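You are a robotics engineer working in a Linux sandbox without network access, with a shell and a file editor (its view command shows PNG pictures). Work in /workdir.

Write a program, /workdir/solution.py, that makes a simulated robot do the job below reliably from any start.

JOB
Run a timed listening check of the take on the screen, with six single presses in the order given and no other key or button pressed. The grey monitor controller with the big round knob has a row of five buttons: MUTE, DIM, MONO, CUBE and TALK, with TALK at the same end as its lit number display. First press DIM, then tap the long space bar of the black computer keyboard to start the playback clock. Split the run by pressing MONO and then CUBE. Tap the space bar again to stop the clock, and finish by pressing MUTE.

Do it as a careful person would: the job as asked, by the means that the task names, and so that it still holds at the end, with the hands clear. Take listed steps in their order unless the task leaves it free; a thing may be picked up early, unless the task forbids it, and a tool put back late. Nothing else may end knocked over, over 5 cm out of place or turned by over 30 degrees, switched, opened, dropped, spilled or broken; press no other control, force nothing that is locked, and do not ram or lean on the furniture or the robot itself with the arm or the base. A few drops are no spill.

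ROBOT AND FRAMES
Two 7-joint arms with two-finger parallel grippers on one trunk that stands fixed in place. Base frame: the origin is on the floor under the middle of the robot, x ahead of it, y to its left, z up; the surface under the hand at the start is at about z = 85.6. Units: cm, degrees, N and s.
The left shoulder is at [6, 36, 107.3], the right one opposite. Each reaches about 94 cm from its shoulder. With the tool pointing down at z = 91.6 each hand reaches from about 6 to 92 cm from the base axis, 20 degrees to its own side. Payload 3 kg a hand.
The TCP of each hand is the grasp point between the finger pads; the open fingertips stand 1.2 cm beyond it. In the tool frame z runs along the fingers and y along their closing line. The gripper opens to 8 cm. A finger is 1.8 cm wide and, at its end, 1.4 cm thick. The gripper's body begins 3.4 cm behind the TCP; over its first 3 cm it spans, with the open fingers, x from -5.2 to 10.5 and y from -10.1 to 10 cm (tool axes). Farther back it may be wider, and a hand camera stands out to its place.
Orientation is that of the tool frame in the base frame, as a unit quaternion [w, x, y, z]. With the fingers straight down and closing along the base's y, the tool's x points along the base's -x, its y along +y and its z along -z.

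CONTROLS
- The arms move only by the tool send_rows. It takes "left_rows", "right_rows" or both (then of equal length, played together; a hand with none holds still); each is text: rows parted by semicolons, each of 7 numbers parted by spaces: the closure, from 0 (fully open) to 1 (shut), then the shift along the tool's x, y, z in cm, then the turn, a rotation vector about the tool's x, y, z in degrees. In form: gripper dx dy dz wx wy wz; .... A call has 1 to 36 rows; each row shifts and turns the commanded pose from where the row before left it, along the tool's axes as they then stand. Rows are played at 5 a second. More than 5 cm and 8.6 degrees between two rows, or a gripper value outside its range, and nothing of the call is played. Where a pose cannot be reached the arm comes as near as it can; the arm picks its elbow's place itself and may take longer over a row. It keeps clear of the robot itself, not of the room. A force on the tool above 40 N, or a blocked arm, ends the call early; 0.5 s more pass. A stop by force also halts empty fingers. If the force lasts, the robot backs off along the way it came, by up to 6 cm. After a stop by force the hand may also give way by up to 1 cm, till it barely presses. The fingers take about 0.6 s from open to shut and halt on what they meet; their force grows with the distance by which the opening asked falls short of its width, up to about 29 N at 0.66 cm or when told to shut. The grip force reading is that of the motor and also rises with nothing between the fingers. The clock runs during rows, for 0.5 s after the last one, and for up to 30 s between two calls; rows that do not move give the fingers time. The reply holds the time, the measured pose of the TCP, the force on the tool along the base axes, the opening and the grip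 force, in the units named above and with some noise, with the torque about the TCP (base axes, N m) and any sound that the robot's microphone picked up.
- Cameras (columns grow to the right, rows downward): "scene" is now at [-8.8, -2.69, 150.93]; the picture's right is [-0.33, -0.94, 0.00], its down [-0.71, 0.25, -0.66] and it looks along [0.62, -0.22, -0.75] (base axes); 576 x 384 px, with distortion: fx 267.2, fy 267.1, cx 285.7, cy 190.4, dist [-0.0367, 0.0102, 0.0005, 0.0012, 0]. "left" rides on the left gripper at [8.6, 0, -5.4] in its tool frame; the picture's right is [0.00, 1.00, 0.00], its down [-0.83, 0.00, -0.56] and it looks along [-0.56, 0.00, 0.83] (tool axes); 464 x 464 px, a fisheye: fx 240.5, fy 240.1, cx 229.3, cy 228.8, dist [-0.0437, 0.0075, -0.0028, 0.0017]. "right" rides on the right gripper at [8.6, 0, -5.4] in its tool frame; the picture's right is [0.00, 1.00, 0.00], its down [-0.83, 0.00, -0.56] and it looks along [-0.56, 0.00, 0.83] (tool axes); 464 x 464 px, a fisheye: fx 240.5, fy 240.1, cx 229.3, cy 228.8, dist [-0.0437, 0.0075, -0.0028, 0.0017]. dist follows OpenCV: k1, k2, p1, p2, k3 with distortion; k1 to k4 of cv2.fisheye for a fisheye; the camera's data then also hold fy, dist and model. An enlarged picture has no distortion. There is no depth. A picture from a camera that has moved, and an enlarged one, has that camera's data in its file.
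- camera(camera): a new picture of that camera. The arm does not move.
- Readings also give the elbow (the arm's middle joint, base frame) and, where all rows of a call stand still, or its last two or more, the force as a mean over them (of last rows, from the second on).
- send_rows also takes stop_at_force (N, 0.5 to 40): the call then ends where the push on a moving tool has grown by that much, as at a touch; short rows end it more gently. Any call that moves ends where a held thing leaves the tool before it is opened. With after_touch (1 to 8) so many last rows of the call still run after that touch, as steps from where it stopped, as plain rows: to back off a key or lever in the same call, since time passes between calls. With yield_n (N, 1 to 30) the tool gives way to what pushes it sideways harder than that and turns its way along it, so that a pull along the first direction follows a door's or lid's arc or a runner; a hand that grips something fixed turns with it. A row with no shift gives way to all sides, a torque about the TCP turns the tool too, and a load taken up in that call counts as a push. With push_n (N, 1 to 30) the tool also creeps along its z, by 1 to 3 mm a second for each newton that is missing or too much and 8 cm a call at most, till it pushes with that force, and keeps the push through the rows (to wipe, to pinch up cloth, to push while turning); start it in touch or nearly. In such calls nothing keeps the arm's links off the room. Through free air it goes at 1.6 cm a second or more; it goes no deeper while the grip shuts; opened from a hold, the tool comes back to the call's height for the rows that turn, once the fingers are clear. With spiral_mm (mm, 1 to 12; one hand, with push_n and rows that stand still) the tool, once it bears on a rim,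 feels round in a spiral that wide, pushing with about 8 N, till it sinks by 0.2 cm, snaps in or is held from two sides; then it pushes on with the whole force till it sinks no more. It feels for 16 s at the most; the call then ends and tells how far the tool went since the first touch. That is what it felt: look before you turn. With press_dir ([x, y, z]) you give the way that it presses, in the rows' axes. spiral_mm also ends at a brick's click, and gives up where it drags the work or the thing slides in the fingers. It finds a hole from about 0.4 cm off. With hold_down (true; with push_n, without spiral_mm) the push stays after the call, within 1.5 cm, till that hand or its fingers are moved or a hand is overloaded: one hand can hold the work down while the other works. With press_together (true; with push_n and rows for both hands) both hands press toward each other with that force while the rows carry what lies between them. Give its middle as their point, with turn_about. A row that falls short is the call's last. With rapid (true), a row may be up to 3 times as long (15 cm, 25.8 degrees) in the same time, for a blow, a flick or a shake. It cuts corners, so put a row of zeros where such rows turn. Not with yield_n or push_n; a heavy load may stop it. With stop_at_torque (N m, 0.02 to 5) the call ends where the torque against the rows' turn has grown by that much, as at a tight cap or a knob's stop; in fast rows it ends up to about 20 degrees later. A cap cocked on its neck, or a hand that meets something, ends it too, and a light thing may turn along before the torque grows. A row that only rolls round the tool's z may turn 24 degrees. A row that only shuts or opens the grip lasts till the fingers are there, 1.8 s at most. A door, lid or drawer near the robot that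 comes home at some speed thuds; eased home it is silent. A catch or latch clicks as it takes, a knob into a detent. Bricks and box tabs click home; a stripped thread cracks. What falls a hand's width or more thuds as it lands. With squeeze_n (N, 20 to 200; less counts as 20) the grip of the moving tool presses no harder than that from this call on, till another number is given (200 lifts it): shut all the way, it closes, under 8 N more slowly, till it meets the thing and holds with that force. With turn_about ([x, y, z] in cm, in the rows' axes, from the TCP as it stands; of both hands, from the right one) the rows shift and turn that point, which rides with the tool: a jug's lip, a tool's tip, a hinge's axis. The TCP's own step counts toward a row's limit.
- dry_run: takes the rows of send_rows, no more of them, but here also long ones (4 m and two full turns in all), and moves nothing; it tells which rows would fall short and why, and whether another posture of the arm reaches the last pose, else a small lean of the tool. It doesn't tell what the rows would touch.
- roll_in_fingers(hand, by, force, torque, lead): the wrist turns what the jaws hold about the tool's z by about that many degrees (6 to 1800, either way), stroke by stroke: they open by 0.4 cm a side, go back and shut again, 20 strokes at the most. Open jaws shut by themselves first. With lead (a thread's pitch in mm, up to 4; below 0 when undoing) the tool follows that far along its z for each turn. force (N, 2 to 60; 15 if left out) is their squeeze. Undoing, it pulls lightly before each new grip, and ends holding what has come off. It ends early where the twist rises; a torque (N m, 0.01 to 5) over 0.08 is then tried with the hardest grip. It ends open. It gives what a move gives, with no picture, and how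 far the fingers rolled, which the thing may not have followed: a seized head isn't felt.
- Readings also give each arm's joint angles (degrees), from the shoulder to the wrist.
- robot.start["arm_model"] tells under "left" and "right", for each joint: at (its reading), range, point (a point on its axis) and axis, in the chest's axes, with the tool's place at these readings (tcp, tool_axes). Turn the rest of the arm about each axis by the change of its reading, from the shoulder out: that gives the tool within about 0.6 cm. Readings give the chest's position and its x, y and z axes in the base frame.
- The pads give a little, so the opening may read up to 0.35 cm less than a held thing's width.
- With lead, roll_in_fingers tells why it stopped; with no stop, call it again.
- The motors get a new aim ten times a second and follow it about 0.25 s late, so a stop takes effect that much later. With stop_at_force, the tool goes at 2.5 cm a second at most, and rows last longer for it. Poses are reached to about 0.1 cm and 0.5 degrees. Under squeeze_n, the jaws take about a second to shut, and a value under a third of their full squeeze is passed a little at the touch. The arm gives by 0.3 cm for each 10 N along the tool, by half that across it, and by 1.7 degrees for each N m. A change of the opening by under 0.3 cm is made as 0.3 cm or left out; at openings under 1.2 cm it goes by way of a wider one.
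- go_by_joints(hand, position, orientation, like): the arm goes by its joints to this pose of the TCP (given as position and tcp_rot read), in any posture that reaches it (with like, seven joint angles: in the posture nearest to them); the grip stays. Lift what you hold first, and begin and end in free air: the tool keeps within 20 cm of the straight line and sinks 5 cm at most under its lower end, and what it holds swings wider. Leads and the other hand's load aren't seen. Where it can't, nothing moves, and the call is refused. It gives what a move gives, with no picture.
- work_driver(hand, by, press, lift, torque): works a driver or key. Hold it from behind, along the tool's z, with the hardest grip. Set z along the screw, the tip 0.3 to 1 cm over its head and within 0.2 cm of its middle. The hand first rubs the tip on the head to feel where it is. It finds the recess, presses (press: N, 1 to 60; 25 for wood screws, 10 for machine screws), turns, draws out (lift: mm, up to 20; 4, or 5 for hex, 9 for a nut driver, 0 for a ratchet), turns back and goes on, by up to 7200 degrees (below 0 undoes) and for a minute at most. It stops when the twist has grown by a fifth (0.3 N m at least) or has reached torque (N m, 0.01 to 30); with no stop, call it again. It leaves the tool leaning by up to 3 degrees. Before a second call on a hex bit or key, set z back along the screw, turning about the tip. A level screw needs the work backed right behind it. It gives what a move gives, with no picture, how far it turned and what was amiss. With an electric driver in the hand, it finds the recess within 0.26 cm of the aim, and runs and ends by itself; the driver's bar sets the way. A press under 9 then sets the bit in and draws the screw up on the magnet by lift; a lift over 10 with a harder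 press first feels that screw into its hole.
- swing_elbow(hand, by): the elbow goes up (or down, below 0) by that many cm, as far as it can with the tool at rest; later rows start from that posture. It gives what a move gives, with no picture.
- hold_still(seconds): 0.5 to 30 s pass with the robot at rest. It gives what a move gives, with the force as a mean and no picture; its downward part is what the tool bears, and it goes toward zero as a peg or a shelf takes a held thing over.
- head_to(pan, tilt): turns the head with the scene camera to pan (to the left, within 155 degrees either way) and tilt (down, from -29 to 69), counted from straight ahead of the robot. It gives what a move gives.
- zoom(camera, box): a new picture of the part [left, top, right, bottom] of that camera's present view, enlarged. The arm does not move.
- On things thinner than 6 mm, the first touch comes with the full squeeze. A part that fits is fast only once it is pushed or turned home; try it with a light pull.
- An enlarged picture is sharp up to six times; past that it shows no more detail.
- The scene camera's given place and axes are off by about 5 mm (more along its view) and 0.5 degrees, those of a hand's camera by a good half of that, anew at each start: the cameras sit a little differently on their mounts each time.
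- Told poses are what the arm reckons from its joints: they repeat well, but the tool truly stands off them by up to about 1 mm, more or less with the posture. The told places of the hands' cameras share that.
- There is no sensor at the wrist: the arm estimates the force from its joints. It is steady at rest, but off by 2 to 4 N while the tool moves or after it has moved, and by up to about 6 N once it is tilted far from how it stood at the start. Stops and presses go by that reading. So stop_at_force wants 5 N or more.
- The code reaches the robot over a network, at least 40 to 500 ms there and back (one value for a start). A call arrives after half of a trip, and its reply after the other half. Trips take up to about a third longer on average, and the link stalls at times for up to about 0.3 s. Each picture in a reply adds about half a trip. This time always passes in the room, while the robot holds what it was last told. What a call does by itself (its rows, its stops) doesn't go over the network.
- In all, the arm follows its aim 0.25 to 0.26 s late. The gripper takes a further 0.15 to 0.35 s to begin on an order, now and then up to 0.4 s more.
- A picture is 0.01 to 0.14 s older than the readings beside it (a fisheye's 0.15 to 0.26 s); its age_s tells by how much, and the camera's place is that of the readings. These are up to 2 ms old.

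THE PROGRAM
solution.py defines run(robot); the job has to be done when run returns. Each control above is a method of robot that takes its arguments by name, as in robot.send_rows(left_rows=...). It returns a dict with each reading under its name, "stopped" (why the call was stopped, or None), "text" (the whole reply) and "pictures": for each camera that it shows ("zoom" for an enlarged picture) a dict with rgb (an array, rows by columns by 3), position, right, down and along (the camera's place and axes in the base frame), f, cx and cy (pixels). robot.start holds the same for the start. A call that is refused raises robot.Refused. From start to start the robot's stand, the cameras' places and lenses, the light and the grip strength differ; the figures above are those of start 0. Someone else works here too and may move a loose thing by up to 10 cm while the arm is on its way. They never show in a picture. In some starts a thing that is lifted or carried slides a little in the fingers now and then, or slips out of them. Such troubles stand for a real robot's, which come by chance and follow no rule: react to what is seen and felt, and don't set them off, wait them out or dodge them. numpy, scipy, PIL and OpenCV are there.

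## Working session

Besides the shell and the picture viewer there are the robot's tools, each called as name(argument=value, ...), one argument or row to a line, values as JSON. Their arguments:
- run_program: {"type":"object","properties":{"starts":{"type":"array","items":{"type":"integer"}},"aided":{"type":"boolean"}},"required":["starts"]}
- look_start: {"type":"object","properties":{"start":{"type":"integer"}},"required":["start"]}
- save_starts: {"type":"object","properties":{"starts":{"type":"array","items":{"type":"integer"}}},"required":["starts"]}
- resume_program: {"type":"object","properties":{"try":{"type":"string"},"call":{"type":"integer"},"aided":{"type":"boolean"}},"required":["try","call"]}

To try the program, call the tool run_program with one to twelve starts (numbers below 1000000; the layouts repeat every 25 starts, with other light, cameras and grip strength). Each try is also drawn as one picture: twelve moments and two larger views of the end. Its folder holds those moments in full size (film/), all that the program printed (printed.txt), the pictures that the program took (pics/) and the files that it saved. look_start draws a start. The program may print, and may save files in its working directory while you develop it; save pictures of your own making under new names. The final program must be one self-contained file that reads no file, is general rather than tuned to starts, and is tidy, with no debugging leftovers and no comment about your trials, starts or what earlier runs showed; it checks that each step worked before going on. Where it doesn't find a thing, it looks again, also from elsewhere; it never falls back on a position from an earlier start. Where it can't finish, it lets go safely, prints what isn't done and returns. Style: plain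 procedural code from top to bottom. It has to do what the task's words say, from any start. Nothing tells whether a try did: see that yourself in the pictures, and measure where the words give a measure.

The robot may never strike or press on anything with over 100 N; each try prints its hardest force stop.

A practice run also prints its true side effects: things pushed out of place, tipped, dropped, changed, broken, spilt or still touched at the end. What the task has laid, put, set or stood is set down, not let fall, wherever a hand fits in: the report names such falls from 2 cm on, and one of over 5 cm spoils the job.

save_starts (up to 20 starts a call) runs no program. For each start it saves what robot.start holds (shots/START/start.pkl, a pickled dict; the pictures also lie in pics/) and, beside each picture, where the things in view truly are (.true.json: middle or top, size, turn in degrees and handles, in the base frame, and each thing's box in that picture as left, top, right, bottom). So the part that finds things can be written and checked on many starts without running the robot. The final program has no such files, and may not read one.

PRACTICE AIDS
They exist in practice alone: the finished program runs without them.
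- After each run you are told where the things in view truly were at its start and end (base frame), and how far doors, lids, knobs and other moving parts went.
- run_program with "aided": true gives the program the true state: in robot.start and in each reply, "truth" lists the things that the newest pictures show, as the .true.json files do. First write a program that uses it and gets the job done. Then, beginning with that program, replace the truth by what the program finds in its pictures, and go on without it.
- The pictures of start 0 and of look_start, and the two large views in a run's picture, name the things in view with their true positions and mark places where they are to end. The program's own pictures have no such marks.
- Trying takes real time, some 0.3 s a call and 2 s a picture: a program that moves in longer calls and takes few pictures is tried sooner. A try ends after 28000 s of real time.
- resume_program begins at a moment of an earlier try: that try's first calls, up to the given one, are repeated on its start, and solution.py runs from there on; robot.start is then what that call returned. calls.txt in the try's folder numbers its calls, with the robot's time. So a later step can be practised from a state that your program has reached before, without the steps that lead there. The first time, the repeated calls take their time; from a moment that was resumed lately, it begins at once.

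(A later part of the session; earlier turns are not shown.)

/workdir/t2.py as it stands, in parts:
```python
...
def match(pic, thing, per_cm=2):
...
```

View /tmp/a.png

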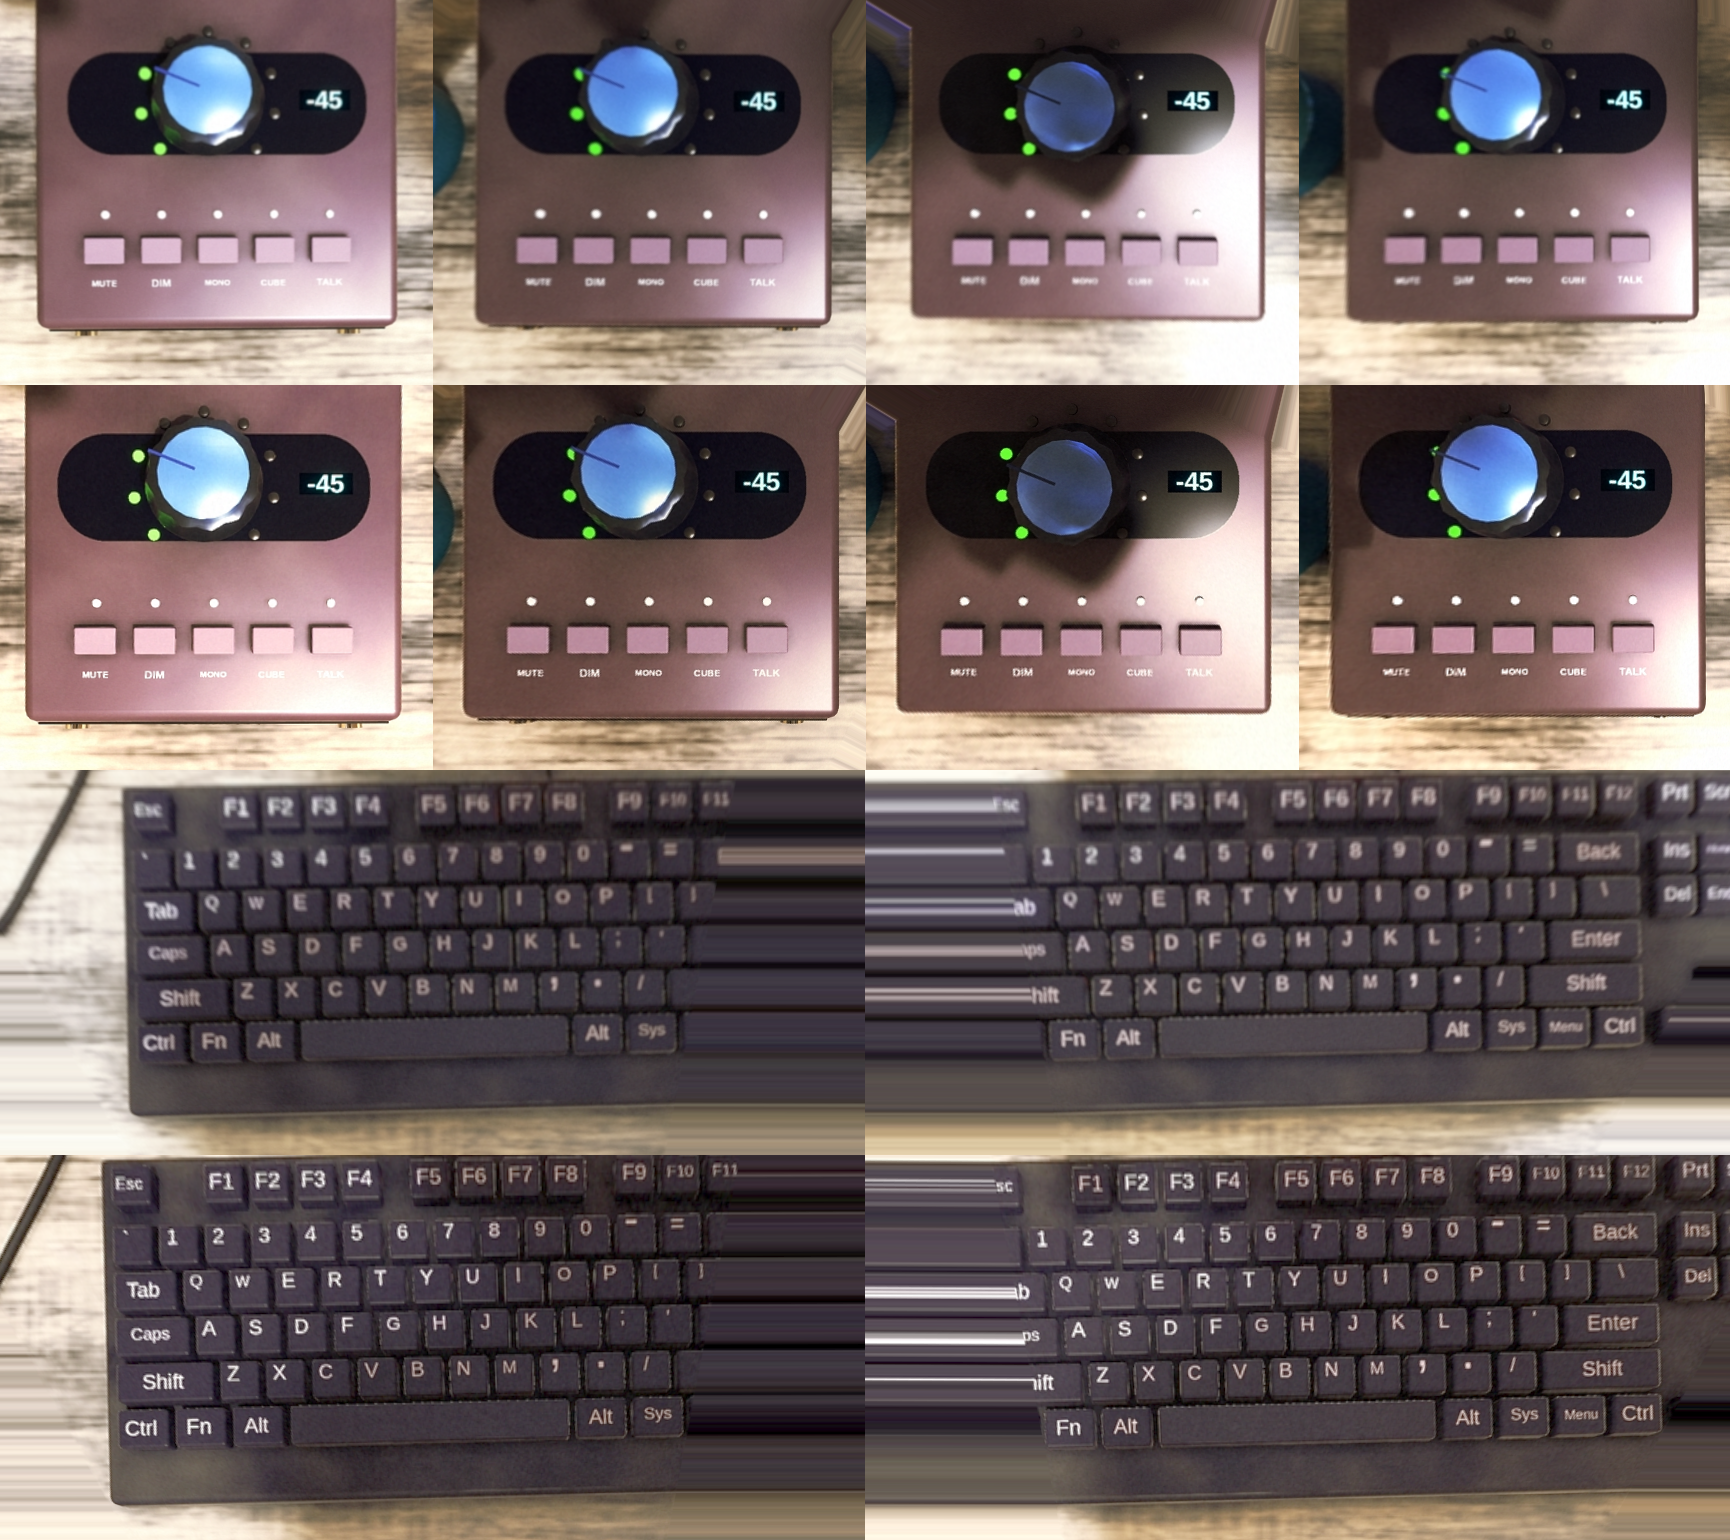

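```bash
cd /workdir && cat > main.py <<'E'
"""Timed listening check: DIM, space bar, MONO, CUBE, space bar, MUTE, all with the right hand."""
import cv2
import numpy as np
from scipy.optimize import least_squares
from scipy.spatial.distance import cdist
from scipy.spatial.transform import Rotation

PRESSES = ['DIM', 'space bar', 'MONO', 'CUBE', 'space bar', 'MUTE']
BUTTONS = ['MUTE', 'DIM', 'MONO', 'CUBE', 'TALK']

DESK_Z = 85.6
UP = np.array([0., 0., 1.])
PARKED = {'left': (38, 48, 116), 'right': (40, -35, 118)}
GRIP = 0.65
FINGER_THICKNESS = 1.4
FINGERTIP = 1.2
LOOK_HEIGHT = 10
CREEP_FROM = 0.45
CREEP_STEP = 0.04
PER_CM = 24

# Each device is described in its own axes: x away from its user, y to the user's left.
#   sketch: patches (middle, half size, colour) seen from above, within half size `extent`
#   marks:  where the middle of its marks lies: the five lamps, or the legends beside the bar
#   views:  hand attitudes (yaw, pitch, roll) to measure from; the last one is also for pressing
CONTROLLER = {
    'name': 'monitor controller', 'height': 4.0, 'slope': 10.4, 'extent': (11, 11),
    'sketch': [((-0.5, 0), (9, 8), (70, 55, 55)),
               ((2.5, 0), (2.2, 6.2), (12, 12, 20)),
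               ((3.3, 0), (1.7, 1.7), (85, 115, 200))],
    'marks': (-3.0, 0, -0.4), 'radius': 9,
    'views': [(0, 0, 0), (0, 25, 0), (45, 0, 0), (90, 0, 25), (90, 0, 0)]}
KEYBOARD = {
    'name': 'keyboard', 'height': 2.0, 'slope': 0, 'extent': (9.5, 24),
    'sketch': [((0, 0), (7, 21.5), (15, 13, 22))],
    'marks': (-4.0, 7.5, 0), 'radius': 13,
    'views': [(0, 0, 20), (0, 0, -20), (0, 0, 0)]}
DESK_COLOUR = (115, 95, 70)
LAMP_ROW_LENGTH = 9.6
BUTTON_FROM_LAMP = np.array([-1.5, 0, 0.3])

state = {}


class Unfinished(Exception):
    pass


# ---------------------------------------------------------------- moving

def turn(axes, degrees):
    return Rotation.from_euler(axes, degrees, degrees=True).as_matrix()


def pointing_down(yaw, pitch=0, roll=0):
    return turn('ZYX', [yaw, pitch, roll]) @ np.diag([-1., 1., -1.])


def pose(reply, hand='right'):
    w, x, y, z = reply[hand + '_tcp_rot']
    return np.array(reply[hand + '_position'], float), Rotation.from_quat([x, y, z, w]).as_matrix()


def send(robot, steps, hand='right'):
    """Play steps of (shift, turn) and tell whether a click was heard."""
    rows = '; '.join(' '.join('%.2f' % value for value in (GRIP, *step)) for step in steps)
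    state['reply'] = robot.send_rows(**{hand + '_rows': rows})
    return 'click' in (state['reply'].get('heard') or '')


def move(robot, goal, attitude, hand='right', stride=4.0):
    """Go straight to a pose and come to rest there."""
    position, rotation = pose(state['reply'], hand)
    shift = goal - position
    twist = Rotation.from_matrix(rotation.T @ attitude).as_rotvec()
    count = int(max(np.linalg.norm(shift) / stride, np.degrees(np.linalg.norm(twist)) / 8)) + 1
    steps = []
    for i in range(count):
        axes = rotation @ Rotation.from_rotvec(twist * i / count).as_matrix()
        steps.append([*(shift @ axes / count), *np.degrees(twist / count)])
    send(robot, steps + [np.zeros(6)], hand)
    if state['reply']['stopped']:
        raise Unfinished('the %s arm was stopped: %s' % (hand, state['reply']['stopped']))


def park(robot, hand):
    move(robot, np.array(PARKED[hand], float), pointing_down(0), hand)


# ---------------------------------------------------------------- cameras

def camera_axes(camera):
    return np.array([camera['right'], camera['down'], camera['along']], float)


def project(camera, points):
    local = (np.reshape(points, (-1, 3)) - camera['position']) @ camera_axes(camera).T
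    xy = local[:, :2] / np.maximum(local[:, 2:], 1e-3)
    r = np.maximum(np.linalg.norm(xy, axis=1, keepdims=True), 1e-9)
    k = camera.get('dist')
    if camera.get('model') == 'fisheye':
        angle = np.arctan(r)
        xy *= angle / r * (1 + k[0] * angle**2 + k[1] * angle**4 + k[2] * angle**6 + k[3] * angle**8)
    elif k is not None:
        xy *= 1 + k[0] * r**2 + k[1] * r**4
    return xy * [camera['f'], camera.get('fy', camera['f'])] + [camera['cx'], camera['cy']]


def remounted(camera, mount_error):
    """The hand camera with a mounting error (shift in cm, turn in degrees, in its own axes) put right."""
    axes = camera_axes(camera)
    right, down, along = Rotation.from_rotvec(np.radians(mount_error[3:])).as_matrix().T @ axes
    return dict(camera, position=camera['position'] + mount_error[:3] @ axes, right=right, down=down, along=along)


def close_up(robot, point, radius):
    """An enlarged picture from the right hand's camera of what lies within a radius of a point."""
    first = robot.start['pictures']['right']
    (was_at, was_turned), (position, rotation) = pose(robot.start), pose(state['reply'])
    carry = rotation @ was_turned.T
    camera = dict(first, **{axis: carry @ first[axis] for axis in ('right', 'down', 'along')})
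    camera['position'] = position + carry @ (first['position'] - was_at)
    camera = remounted(camera, state['mount_error'])
    middle = project(camera, point)[0]
    half = radius * camera['f'] / np.linalg.norm(point - camera['position'])
    box = np.clip(np.round([*(middle - half), *(middle + half)]), 0, len(first['rgb']) - 1)
    return robot.zoom(camera='right', box=[int(edge) for edge in box])['pictures']['zoom']


def flat_view(picture, origin, axes, half, per_cm):
    """The picture laid on a plane: rows run along its first axis, columns along its second."""
    a, b = (np.arange(-round(h * per_cm), round(h * per_cm) + 1) / per_cm for h in half)
    points = origin + a[:, None, None] * axes[:, 0] + b[None, :, None] * axes[:, 1]
    pixels = project(picture, points).reshape(len(a), len(b), 2).astype(np.float32)
    return cv2.remap(picture['rgb'].astype(np.float32), pixels, None, cv2.INTER_LINEAR,
                     borderMode=cv2.BORDER_REPLICATE)


def triangulate(sightings, mount_error):
    """Where the marks are that several pictures show, and by how much each ray misses its mark."""
    eyes, across = [], []
    for picture, pixels in sightings:
        camera = remounted(picture, mount_error)
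        rays = np.c_[(pixels - [camera['cx'], camera['cy']]) / camera['f'], np.ones(len(pixels))]
        rays = rays @ camera_axes(camera) / np.linalg.norm(rays, axis=1, keepdims=True)
        eyes.append(camera['position'])
        across.append(np.eye(3) - rays[:, :, None] * rays[:, None, :])
    eyes, across = np.array(eyes)[:, None, :, None], np.array(across)
    points = np.linalg.solve(across.sum(0), (across @ eyes).sum(0))
    return points[..., 0], (across @ (points - eyes)).ravel()


def fit_mount_error(sightings):
    """The mounting error that makes the rays meet best, given how large it is likely to be."""
    likely = np.array([0.25, 0.25, 0.5, 0.4, 0.4, 0.4])
    return least_squares(lambda error: np.r_[triangulate(sightings, error)[1] / 0.05, error / likely],
                         np.zeros(6)).x


# ---------------------------------------------------------------- finding the devices

def match_sketch(picture, device):
    """Where on the desk the picture looks most like the device: score, middle and yaw."""
    def tones(rgb):
        logs = np.log(rgb + 15)
        return 3 * logs - 2 * logs.mean(2, keepdims=True)

    per_cm, reach = 2, 75
    rows, columns = (round(h * per_cm) for h in device['extent'])
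    grid = np.stack(np.mgrid[-rows:rows + 1, -columns:columns + 1], -1) / per_cm
    sketch = np.full((*grid.shape[:2], 3), DESK_COLOUR, np.float32)
    for middle, half, colour in device['sketch']:
        sketch[(abs(grid - middle) <= half).all(-1)] = colour
    origin = np.array([50, 0, DESK_Z + device['height']])
    matches = []
    for yaw in range(-60, 61, 5):
        axes = turn('z', yaw)
        view = flat_view(picture, origin, axes, (reach, reach), per_cm)
        scores = cv2.matchTemplate(tones(view), tones(sketch), cv2.TM_CCOEFF_NORMED)
        corner = np.unravel_index(scores.argmax(), scores.shape)
        offset = np.add(corner, (rows, columns)) / per_cm - reach
        matches.append((scores.max(), origin + axes[:, :2] @ offset, yaw))
    return max(matches, key=lambda match: match[0])


def find_on_desk(robot, device):
    """Rough middle and yaw of the device's marks, from the head's camera."""
    park(robot, 'right')
    for pan, tilt in [(-5, 48), (-30, 45), (25, 45), (0, 62), (0, 35)]:
        robot.head_to(pan=pan, tilt=tilt)
        score, middle, yaw = match_sketch(robot.camera(camera='scene')['pictures']['scene'], device)
        if score > 0.57:
            return middle + turn('z', yaw) @ device['marks'], yaw
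    raise Unfinished('the %s was not found on the desk' % device['name'])


def peaks(response, floor, radius):
    """Places (cm from the middle of a flat view) and heights of the response's separate peaks."""
    n = round(radius * PER_CM)
    highest = cv2.dilate(response, np.ones((2 * n + 1, 2 * n + 1), np.uint8))
    inner = np.zeros(response.shape, bool)
    inner[n:-n, n:-n] = True
    grid = np.stack(np.mgrid[-n:n + 1, -n:n + 1], -1)
    places, heights = [], []
    for i, j in np.argwhere(inner & (response == highest) & (response > floor)):
        weight = np.maximum(response[i - n:i + n + 1, j - n:j + n + 1] - response[i, j] / 2, 0)
        places.append((i, j) + np.tensordot(weight, grid, 2) / weight.sum())
        heights.append(response[i, j])
    return (np.reshape(places, (-1, 2)) - (np.array(response.shape) - 1) / 2) / PER_CM, np.array(heights)


def pairs_across(places, shortest, longest):
    """Pairs of places (left one first) that lie side by side at such a distance."""
    span = places[:, None] - places[None, :]
    length = np.linalg.norm(span, axis=2)
    return np.argwhere((length > shortest) & (length < longest) & (span[..., 1] > 0.95 * length))


def find_lamps(view):
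    """The five evenly spaced lamps behind the buttons, from MUTE to TALK, or None."""
    light = cv2.GaussianBlur(np.log(view[..., 1] + 15), (0, 0), 0.05 * PER_CM)
    distance = np.hypot(*np.mgrid[-PER_CM // 2:PER_CM // 2 + 1, -PER_CM // 2:PER_CM // 2 + 1]) / PER_CM
    ring = ((distance > 0.36) & (distance < 0.48)).astype(np.uint8)
    places, heights = peaks(light - cv2.dilate(light, ring), 0.06, 0.3)
    rows = []
    for left, right in pairs_across(places, 0.88 * LAMP_ROW_LENGTH, 1.12 * LAMP_ROW_LENGTH):
        gaps = cdist(np.linspace(places[left], places[right], len(BUTTONS)), places)
        if gaps.min(1).max() < 0.12:
            rows.append(gaps.argmin(1))
    if not rows:
        return None
    lamps = places[max(rows, key=lambda row: heights[row].sum())]

    # TALK is at the end with the lit digits, which stand on black beside the knob.
    side = (lamps[0] - lamps[-1]) / LAMP_ROW_LENGTH
    back = np.array([side[1], -side[0]])
    grid = np.stack(np.mgrid[3.9:5.5:0.05, -0.9:0.9:0.05], -1)
    digits = []
    for end in (lamps[0], lamps[-1]):
        pixels = (end + grid @ [back, side]) * PER_CM + (np.array(view.shape[:2]) - 1) / 2
        patch = cv2.remap(view[..., 1:].min(2), pixels[..., ::-1].astype(np.float32), None, cv2.INTER_LINEAR)
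        digits.append(np.percentile(patch, 95) - np.median(patch))
    if max(digits) < 2 * min(digits) + 40:
        return None
    return lamps if digits[1] > digits[0] else lamps[::-1]


def find_bar_ends(view):
    """The two legends on either side of the long blank key in front of the letters, or None."""
    light = np.log(view.mean(2) + 15)
    strokes = cv2.morphologyEx(light, cv2.MORPH_TOPHAT, np.ones((PER_CM // 2 + 1,) * 2, np.uint8))
    print_density = cv2.GaussianBlur(np.maximum(strokes - 0.35, 0), (0, 0), 0.22 * PER_CM)
    places, heights = peaks(print_density, 0.02, 0.6)
    bars = []
    for left, right in pairs_across(places, 12, 16.5):
        middle = (places[left] + places[right]) / 2
        half = np.linalg.norm(places[left] - middle)
        side = (places[left] - middle) / half
        behind, beside = (places - middle) @ [side[1], -side[0]], abs((places - middle) @ side)
        on_bar = (behind > -2.2) & (behind < 1.0) & (beside < half - 1)
        letters = (behind > 1.5) & (behind < 2.8) & (beside < half)
        neighbours = (abs(behind) < 0.4) & (abs(beside - half - 2.3) < 0.6)
        strength = min(heights[left], heights[right])
        if letters.sum() >= 5 and neighbours.sum() >= 2 and not (heights[on_bar] > 0.5 * strength).any():
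            bars.append((strength, places[[left, right]]))
    return max(bars, key=lambda bar: bar[0])[1] if bars else None


def device_axes(device, yaw):
    return turn('ZY', [yaw, -device['slope']])


def middle_and_yaw(marks):
    side = marks[0] - marks[-1]
    side *= np.sign(side[1])
    return marks.mean(0), np.degrees(np.arctan2(-side[0], side[1]))


def sight_marks(robot, device, middle, yaw, view):
    """Look at the device from one attitude: the picture and the marks on their expected plane."""
    attitude = pointing_down(yaw + view[0], *view[1:])
    move(robot, middle - attitude[:, 2] * LOOK_HEIGHT, attitude)
    picture = close_up(robot, middle, device['radius'])
    axes = device_axes(device, yaw)
    flat = flat_view(remounted(picture, state['mount_error']), middle, axes, (8, device['radius']), PER_CM)
    places = find_lamps(flat) if device is CONTROLLER else find_bar_ends(flat)
    return picture, None if places is None else middle + places @ axes[:, :2].T


def measure(robot, device):
    """Find the device and triangulate its marks; the lamps also calibrate the hand's camera."""
    middle, yaw = find_on_desk(robot, device)
    sightings = []
    for view in device['views']:
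        picture, marks = sight_marks(robot, device, middle, yaw, view)
        if marks is not None:
            sightings.append((picture, project(remounted(picture, state['mount_error']), marks)))
    if len(sightings) < len(device['views']) - 1:
        return None
    mount_error = fit_mount_error(sightings) if device is CONTROLLER else state['mount_error']
    marks, misses = triangulate(sightings, mount_error)
    if abs(misses).max() > 0.25:
        return None
    state['mount_error'] = mount_error
    return marks


def go_over(robot, device):
    """Bring the hand over the device and return its marks as they are now, measuring anew if it has moved."""
    known = state.get(device['name'])
    for _ in range(5):
        if known is None:
            known = measure(robot, device)
        if known is not None:
            _, marks = sight_marks(robot, device, *middle_and_yaw(known), device['views'][-1])
            if marks is not None and abs(marks - known).max() < 0.3:
                state[device['name']] = known
                return marks
        known = None
    raise Unfinished('the %s could not be measured' % device['name'])
E
cat > collect.py <<'E'

# ---- development only
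import pickle
LOG = []
def spy(robot):
    class P:
        def __getattr__(self, name):
            f = getattr(robot, name)
            if name not in ('zoom', 'camera'):
                return f
            def g(**kw):
                r = f(**kw)
                LOG.append(dict(tag=TAG[0], pic=list(r['pictures'].values())[0], pose=pose(state['reply']), box=kw.get('box')))
                return r
            return g
    return P()
TAG = ['']
def run(robot):
    T = {t['name']: t for t in robot.start['truth']}
    robot = spy(robot)
    state.update(reply=robot.start, mount_error=np.zeros(6))
    out = dict(log=LOG, T=T, start=robot.start)
    try:
        park(robot, 'left')
        TAG[0] = 'scene'
        middle, yaw = find_on_desk(robot, CONTROLLER)
        out['ctl'] = middle, yaw
        TAG[0] = 'ctl'
        S = []
        for view in [(-40, 0, 0), (0, 0, 0), (0, 25, 0), (0, 0, 25), (0, 0, -25), (45, 0, 0), (90, 0, 25), (90, 25, 0), (90, 0, -20), (90, 0, 0)]:
            picture, marks = sight_marks(robot, CONTROLLER, middle, yaw, view)
            LOG[-1]['view'] = view
            if marks is not None:
                S.append((picture, project(picture, marks)))
        state['mount_error'] = fit_mount_error(S)
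        lamps, miss = triangulate(S, state['mount_error'])
        print(len(S), state['mount_error'].round(2), lamps.mean(0).round(2), abs(miss).max().round(3))
        R = pointing_down(90)
        top = np.array(T['dim button']['handles'][0])
        goal = top - R @ [0, -(state['reply']['right_grip_width'] / 2 + 1.4), 1.2]
        def lamp_pics(tag):
            TAG[0] = tag + '_far'; close_up(robot, lamps[1], 0.6); LOG[-1]['lamp'] = lamps[1]
        move(robot, lamps.mean(0) + 10 * UP, R)
        lamp_pics('before')
        move(robot, goal + 2.5 * UP, R)
        TAG[0] = 'before_near'; close_up(robot, lamps[1], 0.6); LOG[-1]['lamp'] = lamps[1]
        move(robot, goal + 0.3 * UP, R, stride=0.6)
        for i in range(20):
            if send(robot, [[0, 0, 0.04, 0, 0, 0]]):
                break
        print('click', i, pose(state['reply'])[0] - goal)
        move(robot, goal + 2.5 * UP, R)
        TAG[0] = 'after_near'; close_up(robot, lamps[1], 0.6); LOG[-1]['lamp'] = lamps[1]
        move(robot, lamps.mean(0) + 10 * UP, R)
        lamp_pics('after')
        TAG[0] = 'ctl_lit'
        sight_marks(robot, CONTROLLER, lamps.mean(0), 0, (90, 0, 0))
        TAG[0] = 'scene'
        middle, yaw = find_on_desk(robot, KEYBOARD)
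        out['kb'] = middle, yaw
        TAG[0] = 'kb'
        for view in KEYBOARD['views']:
            picture, marks = sight_marks(robot, KEYBOARD, middle, yaw, view)
            LOG[-1]['view'] = view
            print(marks if marks is None else marks.mean(0).round(2))
        robot.head_to(pan=-10, tilt=10)
        TAG[0] = 'room'
        robot.camera(camera='scene')
    finally:
        out['mount_error'] = state['mount_error']
        pickle.dump(out, open('log.pkl', 'wb'))
E
cat > t4.py <<'E'
from main import *
import pickle,time
for run in ('006_start0','006_start1'):
    d=pickle.load(open(f'runs/{run}/log.pkl','rb')); T=d['T']
    sc=[e for e in d['log'] if e['tag']=='scene'][0]['pic']
    t=time.time(); c=match_sketch(sc,CONTROLLER); k=match_sketch(sc,KEYBOARD); print(c,k,time.time()-t)
    middle,yaw=c[1]+CONTROLLER['marks'],c[2]
    S=[]
    for e in d['log']:
        if e['tag']=='ctl':
            A=device_axes(CONTROLLER,yaw); t=time.time()
            p=find_lamps(flat_view(e['pic'],middle,A,(8,9),PER_CM))
            if p is None: print(None); continue
            m=middle+p@A[:,:2].T; S.append((e['pic'],project(e['pic'],m))); print(m.mean(0),m[0]-m[-1],time.time()-t)
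    err=fit_mount_error(S); L,miss=triangulate(S,err); print(err.round(2),L.round(2),abs(miss).max(),T['mono button']['handles'])
    middle,yaw=k[1]+KEYBOARD['marks'],k[2]
    S=[]
    for e in d['log']:
        if e['tag'] in('kb','kb_hover'):
            A=device_axes(KEYBOARD,yaw); pic=remounted(e['pic'],err)
            p=find_bar_ends(flat_view(pic,middle,A,(8,13),PER_CM))
            if p is None: print(None); continue
            m=middle+p@A[:,:2].T; S.append((e['pic'],project(pic,m))); print(m.mean(0),m[0]-m[-1])
    L,miss=triangulate(S,err); print(L.round(2),L.mean(0),abs(miss).max(),T['Space key']['handles'])
E
python t4.py
```

```text
(np.float32(0.7274802), array([41. ,  4. , 89.6]), 0) (np.float32(0.8110756), array([ 57.5, -32. ,  87.6]), 0) 7.105705499649048
[38.28133239  3.83902769 89.25163416] [-3.38256996e-02  9.49997678e+00 -6.20817760e-03] 0.0883781909942627
[38.26047201  3.86937062 89.24780556] [3.95305250e-02 9.47447757e+00 7.25520900e-03] 0.08284521102905273
None
[38.27363848  3.83086232 89.25022206] [-2.14470472e-02  9.42405434e+00 -3.93626976e-03] 0.08197212219238281
[-0.   -0.05 -0.12  0.14  0.06  0.04] [[38.24  8.74 88.81]
 [38.24  6.3  88.82]
 [38.24  3.86 88.81]
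 [38.24  1.42 88.79]
 [38.25 -1.02 88.73]] 0.024202569982130967 [[36.6, 3.9, 89.6]]
[ 53.47974387 -24.01104583  87.6       ] [-0.30035216 13.7224257   0.        ]
[ 53.60771024 -23.76886861  87.6       ] [-0.33044152 13.74436055  0.        ]
[ 53.30220447 -24.01849788  87.6       ] [-0.24149599 13.43255671  0.        ]
[ 53.34037431 -24.04276073  87.6       ] [-0.27220976 13.5338388   0.        ]
[[ 53.6  -16.87  87.06]
 [ 53.82 -30.98  87.17]] [ 53.71079175 -23.92427207  87.11418152] 0.105102283668461 [[53.7, -24.0, 87.6]]
(np.float32(0.71027035), array([46. ,  9.5, 89.6]), 0) (np.float32(0.7937732), array([ 62. , -26. ,  87.6]), 0) 7.260587692260742
[43.1208154   9.00059505 89.22217378] [5.34147389e-03 9.91850994e+00 9.80343909e-04] 0.1009669303894043
[43.16974342  8.98439656 89.23115375] [8.90196258e-03 9.99489635e+00 1.63381587e-03] 0.08315682411193848
None
[43.17075707  9.01213926 89.23133979] [-1.38967894e-02  1.00289724e+01 -2.55053813e-03] 0.10381817817687988
[ 0.01  0.05  0.12 -0.08  0.   -0.  ] [[43.17 13.86 89.58]
 [43.17 11.44 89.57]
 [43.17  9.01 89.55]
 [43.18  6.57 89.51]
 [43.18  4.13 89.48]] 0.010456762820223724 [[41.6, 8.9, 89.6]]
[ 58.74268544 -18.88240436  87.6       ] [-0.36163276 14.27129236  0.        ]
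[ 58.71335219 -18.96931474  87.6       ] [-0.37812858 14.25947612  0.        ]
[ 58.82908922 -18.93743804  87.6       ] [-0.34326247 14.44176817  0.        ]
[ 58.80469393 -18.94919869  87.6       ] [-0.33435365 14.41846486  0.        ]
[[ 58.47 -11.88  87.81]
 [ 58.83 -26.    87.79]] [ 58.65252545 -18.9404954   87.79881253] 0.023425968123943857 [[58.7, -19.0, 87.6]]
```

```bash
cd /workdir && cat main.py collect.py > solution.py && python -c "import solution"
```

```text
(no output)
```

run_program(
  starts=[2,3,4,5,6,7,8,9,10,11,12,13],
  aided=true,
)

```text
start 2: the program ran to its end; ended at 67 s after 57 calls; force stops 0; side effects: none; picture: runs/016_start2/film.png
truly, at the start (base frame, cm): dim button middle [36.7, 11.3, 89.4], slid to -0.0 (shut 0.0, open 0.2); Space key middle [53.7, -19.0, 87.3], slid to -0.0 (shut 0.0, open 0.3); mono button middle [36.7, 8.9, 89.4], slid to -0.0 (shut 0.0, open 0.2); cube button middle [36.7, 6.5, 89.4], slid to -0.0 (shut 0.0, open 0.2); mute button middle [36.7, 13.7, 89.4], slid to -0.0 (shut 0.0, open 0.2); power sequencer valve button middle [75.2, 27.8, 108.8], slid to -0.0 (shut 0.0, open 0.2); power sequencer rack button middle [75.2, 29.9, 108.8], slid to -0.0 (shut 0.0, open 0.2); power sequencer amp button middle [75.2, 25.7, 108.8], slid to -0.0 (shut 0.0, open 0.2); power sequencer desk button middle [75.2, 32.0, 108.8], slid to -0.0 (shut 0.0, open 0.2); power sequencer main button middle [75.2, 34.1, 108.8], slid to -0.0 (shut 0.0, open 0.2); audio interface pad button middle [75.2, 33.0, 105.7], slid to -0.0 (shut 0.0, open 0.2); audio interface tone button middle [75.2, 34.7, 105.7], slid to -0.0 (shut 0.0, open 0.2); audio interface meter button middle [75.2, 33.0, 103.8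], slid to -0.0 (shut 0.0, open 0.2); audio interface link button middle [75.2, 34.7, 103.8], slid to -0.0 (shut 0.0, open 0.2); audio interface gain knob middle [74.5, 37.4, 105.0], turned to 0.0 degrees (shut -135.0, open 135.0); upper preamp trim knob middle [74.5, 34.0, 100.3], turned to 0.0 degrees (shut -135.0, open 135.0)
truly, at the end (base frame, cm): dim button middle [36.7, 11.3, 89.4], slid to -0.0 (shut 0.0, open 0.2); Space key middle [53.7, -19.0, 87.3], slid to -0.0 (shut 0.0, open 0.3); mono button middle [36.7, 8.9, 89.4], slid to -0.0 (shut 0.0, open 0.2); cube button middle [36.7, 6.5, 89.4], slid to -0.0 (shut 0.0, open 0.2); mute button middle [36.7, 13.7, 89.4], slid to -0.0 (shut 0.0, open 0.2); B key middle [55.6, -18.7, 87.3], slid to -0.0 (shut 0.0, open 0.3); N key middle [55.6, -20.6, 87.3], slid to -0.0 (shut 0.0, open 0.3); V key middle [55.5, -16.8, 87.3], slid to -0.0 (shut 0.0, open 0.3); M key middle [55.7, -22.5, 87.3], slid to -0.0 (shut 0.0, open 0.3); H key middle [57.5, -19.6, 87.3], slid to -0.0 (shut 0.0, open 0.3); G key middle [57.4, -17.7, 87.3], slid to -0.0 (shut 0.0, open 0.3); C key middle [55.5, -15.0, 87.3], slid to -0.0 (shut 0.0, open 0.3); J key middle [57.5, -21.5, 87.3], slid to -0.0 (shut 0.0, open 0.3); comma key middle [55.7, -24.3, 87.3], slid to -0.0 (shut 0.0, open 0.3); F key middle [57.4, -15.8, 87.3], slid to -0.0 (shut 0.0, open 0.3); K key middle [57.6, -23.4, 87.3], slid to -0.0 (shut 0.0, open 0.3)
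truly, parts that move: dim button slides from 0 (shut) to 2 (open) mm: -0 at the start, -0 to 1 on the way, -0 at the end; Space key slides from 0 (shut) to 3 (open) mm: -0 at the start, -0 to -0 on the way, -0 at the end; mono button slides from 0 (shut) to 2 (open) mm: -0 at the start, -0 to -0 on the way, -0 at the end; cube button slides from 0 (shut) to 2 (open) mm: -0 at the start, -0 to -0 on the way, -0 at the end; mute button slides from 0 (shut) to 2 (open) mm: -0 at the start, -0 to -0 on the way, -0 at the end; power sequencer valve button slides from 0 (shut) to 2 (open) mm: -0 at the start, -0 to -0 on the way, -0 at the end; power sequencer rack button slides from 0 (shut) to 2 (open) mm: -0 at the start, -0 to -0 on the way, -0 at the end; power sequencer amp button slides from 0 (shut) to 2 (open) mm: -0 at the start, -0 to -0 on the way, -0 at the end
7 [ 0.08  0.09  0.72 -0.29  0.01 -0.02] [38.13  8.82 89.59] 0.05
click 10 [ 0.055 -0.03  -0.1  ]
[ 53.57 -19.11  87.6 ]
[ 53.61 -19.08  87.6 ]
[ 53.57 -17.89  87.6 ]

start 3: the program ran to its end; ended at 71 s after 59 calls; force stops 0; side effects: none; picture: runs/016_start3/film.png
truly, at the start (base frame, cm): dim button middle [36.7, 6.3, 89.4], slid to -0.0 (shut 0.0, open 0.2); Space key middle [53.7, -24.0, 87.3], slid to -0.0 (shut 0.0, open 0.3); mono button middle [36.7, 3.9, 89.4], slid to -0.0 (shut 0.0, open 0.2); cube button middle [36.7, 1.5, 89.4], slid to -0.0 (shut 0.0, open 0.2); mute button middle [36.7, 8.7, 89.4], slid to -0.0 (shut 0.0, open 0.2); power sequencer rack button middle [75.2, 24.8, 108.8], slid to -0.0 (shut 0.0, open 0.2); power sequencer desk button middle [75.2, 26.9, 108.8], slid to -0.0 (shut 0.0, open 0.2); power sequencer valve button middle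 [75.2, 22.7, 108.8], slid to -0.0 (shut 0.0, open 0.2); power sequencer main button middle [75.2, 29.0, 108.8], slid to -0.0 (shut 0.0, open 0.2); audio interface pad button middle [75.2, 27.9, 105.7], slid to -0.0 (shut 0.0, open 0.2); power sequencer amp button middle [75.2, 20.6, 108.8], slid to -0.0 (shut 0.0, open 0.2); audio interface tone button middle [75.2, 29.6, 105.7], slid to -0.0 (shut 0.0, open 0.2); audio interface meter button middle [75.2, 27.9, 103.8], slid to -0.0 (shut 0.0, open 0.2); audio interface link button middle [75.2, 29.6, 103.8], slid to -0.0 (shut 0.0, open 0.2); audio interface gain knob middle [74.5, 32.4, 105.0], turned to 0.0 degrees (shut -135.0, open 135.0); upper preamp trim knob middle [74.5, 29.0, 100.3], turned to 0.0 degrees (shut -135.0, open 135.0)
truly, at the end (base frame, cm): Space key middle [53.7, -24.0, 87.3], slid to -0.0 (shut 0.0, open 0.3); B key middle [55.6, -23.7, 87.3], slid to -0.0 (shut 0.0, open 0.3); V key middle [55.5, -21.8, 87.3], slid to -0.0 (shut 0.0, open 0.3); N key middle [55.6, -25.6, 87.3], slid to -0.0 (shut 0.0, open 0.3); C key middle [55.5, -20.0, 87.3], slid to -0.0 (shut 0.0, open 0.3); G key middle [57.4, -22.7, 87.3], slid to -0.0 (shut 0.0, open 0.3); H key middle [57.5, -24.6, 87.3], slid to -0.0 (shut 0.0, open 0.3); F key middle [57.4, -20.9, 87.3], slid to -0.0 (shut 0.0, open 0.3); M key middle [55.6, -27.5, 87.3], slid to -0.0 (shut 0.0, open 0.3); X key middle [55.4, -18.1, 87.3], slid to -0.0 (shut 0.0, open 0.3); J key middle [57.5, -26.5, 87.3], slid to -0.0 (shut 0.0, open 0.3); D key middle [57.3, -19.0, 87.3], slid to -0.0 (shut 0.0, open 0.3); Alt key middle [53.5, -17.0, 87.3], slid to -0.0 (shut 0.0, open 0.3); T key middle [59.3, -22.2, 87.3], slid to -0.0 (shut 0.0,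 open 0.3); Y key middle [59.3, -24.1, 87.3], slid to -0.0 (shut 0.0, open 0.3); R key middle [59.2, -20.3, 87.3], slid to -0.0 (shut 0.0, open 0.3)
truly, parts that move: dim button slides from 0 (shut) to 2 (open) mm: -0 at the start, -0 to 1.1 on the way, -0 at the end; Space key slides from 0 (shut) to 3 (open) mm: -0 at the start, -0 to -0 on the way, -0 at the end; mono button slides from 0 (shut) to 2 (open) mm: -0 at the start, -0 to -0 on the way, -0 at the end; cube button slides from 0 (shut) to 2 (open) mm: -0 at the start, -0 to -0 on the way, -0 at the end; mute button slides from 0 (shut) to 2 (open) mm: -0 at the start, -0 to -0 on the way, -0 at the end; power sequencer rack button slides from 0 (shut) to 2 (open) mm: -0 at the start, -0 to -0 on the way, -0 at the end; power sequencer desk button slides from 0 (shut) to 2 (open) mm: -0 at the start, -0 to -0 on the way, -0 at the end; power sequencer valve button slides from 0 (shut) to 2 (open) mm: -0 at the start, -0 to -0 on the way, -0 at the end
10 [-0.21 -0.21  0.11  0.11 -0.27 -0.05] [38.16  4.   89.53] 0.078
click 12 [ 0.015  0.02  -0.15 ]
[ 53.6  -23.96  87.6 ]
None
[ 53.57 -23.7   87.6 ]

start 4: the program ran to its end; ended at 67 s after 57 calls; force stops 0; side effects: none; picture: runs/016_start4/film.png
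truly, at the start (base frame, cm): dim button middle [41.7, 11.3, 89.4], slid to -0.0 (shut 0.0, open 0.2); Space key middle [58.7, -19.0, 87.3], slid to -0.0 (shut 0.0, open 0.3); mono button middle [41.7, 8.9, 89.4], slid to -0.0 (shut 0.0, open 0.2); cube button middle [41.7, 6.5, 89.4], slid to -0.0 (shut 0.0, open 0.2); mute button middle [41.7, 13.7, 89.4], slid to -0.0 (shut 0.0, open 0.2); spare valve middle [56.3, 37.7, 91.7], turned -86.0 degrees; valve stand middle [56.5, 35.0, 87.0], turned -86.0 degrees; power sequencer desk button middle [80.2, 31.9, 108.8], slid to -0.0 (shut 0.0, open 0.2); power sequencer rack button middle [80.2, 29.8, 108.8], slid to -0.0 (shut 0.0, open 0.2); power sequencer main button middle [80.2, 34.0, 108.8], slid to -0.0 (shut 0.0, open 0.2); power sequencer valve button middle [80.2, 27.7, 108.8], slid to -0.0 (shut 0.0, open 0.2); audio interface pad button middle [80.2, 32.9, 105.7], slid to -0.0 (shut 0.0, open 0.2); power sequencer amp button middle [80.2, 25.6, 108.8], slid to -0.0 (shut 0.0, open 0.2); audio interface tone button middle [80.2, 34.6, 105.7], slid to -0.0 (shut 0.0, open 0.2); audio interface gain knob middle [79.5, 37.4, 105.0], turned to 0.0 degrees (shut -135.0, open 135.0); audio interface meter button middle [80.2, 32.9, 103.8], slid to -0.0 (shut 0.0, open 0.2)
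truly, at the end (base frame, cm): dim button middle [41.7, 11.3, 89.4], slid to -0.0 (shut 0.0, open 0.2); Space key middle [58.7, -19.0, 87.3], slid to -0.0 (shut 0.0, open 0.3); mono button middle [41.7, 8.9, 89.4], slid to -0.0 (shut 0.0, open 0.2); cube button middle [41.7, 6.5, 89.4], slid to -0.0 (shut 0.0, open 0.2); mute button middle [41.7, 13.7, 89.4], slid to -0.0 (shut 0.0, open 0.2); B key middle [60.6, -18.7, 87.3], slid to -0.0 (shut 0.0, open 0.3); N key middle [60.6, -20.6, 87.3], slid to -0.0 (shut 0.0, open 0.3); V key middle [60.5, -16.8, 87.3], slid to -0.0 (shut 0.0, open 0.3); M key middle [60.7, -22.5, 87.3], slid to -0.0 (shut 0.0, open 0.3); C key middle [60.5, -15.0, 87.3], slid to -0.0 (shut 0.0, open 0.3); H key middle [62.5, -19.6, 87.3], slid to -0.0 (shut 0.0, open 0.3); G key middle [62.4, -17.7, 87.3], slid to -0.0 (shut 0.0, open 0.3); J key middle [62.5, -21.5, 87.3], slid to -0.0 (shut 0.0, open 0.3); F key middle [62.4, -15.9, 87.3], slid to -0.0 (shut 0.0, open 0.3); comma key middle [60.7, -24.4, 87.3], slid to -0.0 (shut 0.0, open 0.3); X key middle [60.4, -13.1, 87.3], slid to -0.0 (shut 0.0, open 0.3)
truly, parts that move: dim button slides from 0 (shut) to 2 (open) mm: -0 at the start, -0 to 0.8 on the way, -0 at the end; Space key slides from 0 (shut) to 3 (open) mm: -0 at the start, -0 to -0 on the way, -0 at the end; mono button slides from 0 (shut) to 2 (open) mm: -0 at the start, -0 to -0 on the way, -0 at the end; cube button slides from 0 (shut) to 2 (open) mm: -0 at the start, -0 to -0 on the way, -0 at the end; mute button slides from 0 (shut) to 2 (open) mm: -0 at the start, -0 to -0 on the way, -0 at the end; power sequencer desk button slides from 0 (shut) to 2 (open) mm: -0 at the start, -0 to -0 on the way, -0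 at the end; power sequencer rack button slides from 0 (shut) to 2 (open) mm: -0 at the start, -0 to -0 on the way, -0 at the end; power sequencer main button slides from 0 (shut) to 2 (open) mm: -0 at the start, -0 to -0 on the way, -0 at the end
10 [-0.03 -0.16  0.56  0.03 -0.05 -0.08] [43.24  8.94 89.51] 0.054
click 10 [ 0.095  0.01  -0.1  ]
[ 58.71 -18.94  87.6 ]
None
[ 59.79 -17.93  87.6 ]

start 5: the program ran to its end; ended at 76 s after 59 calls; force stops 0; side effects: none; picture: runs/016_start5/film.png
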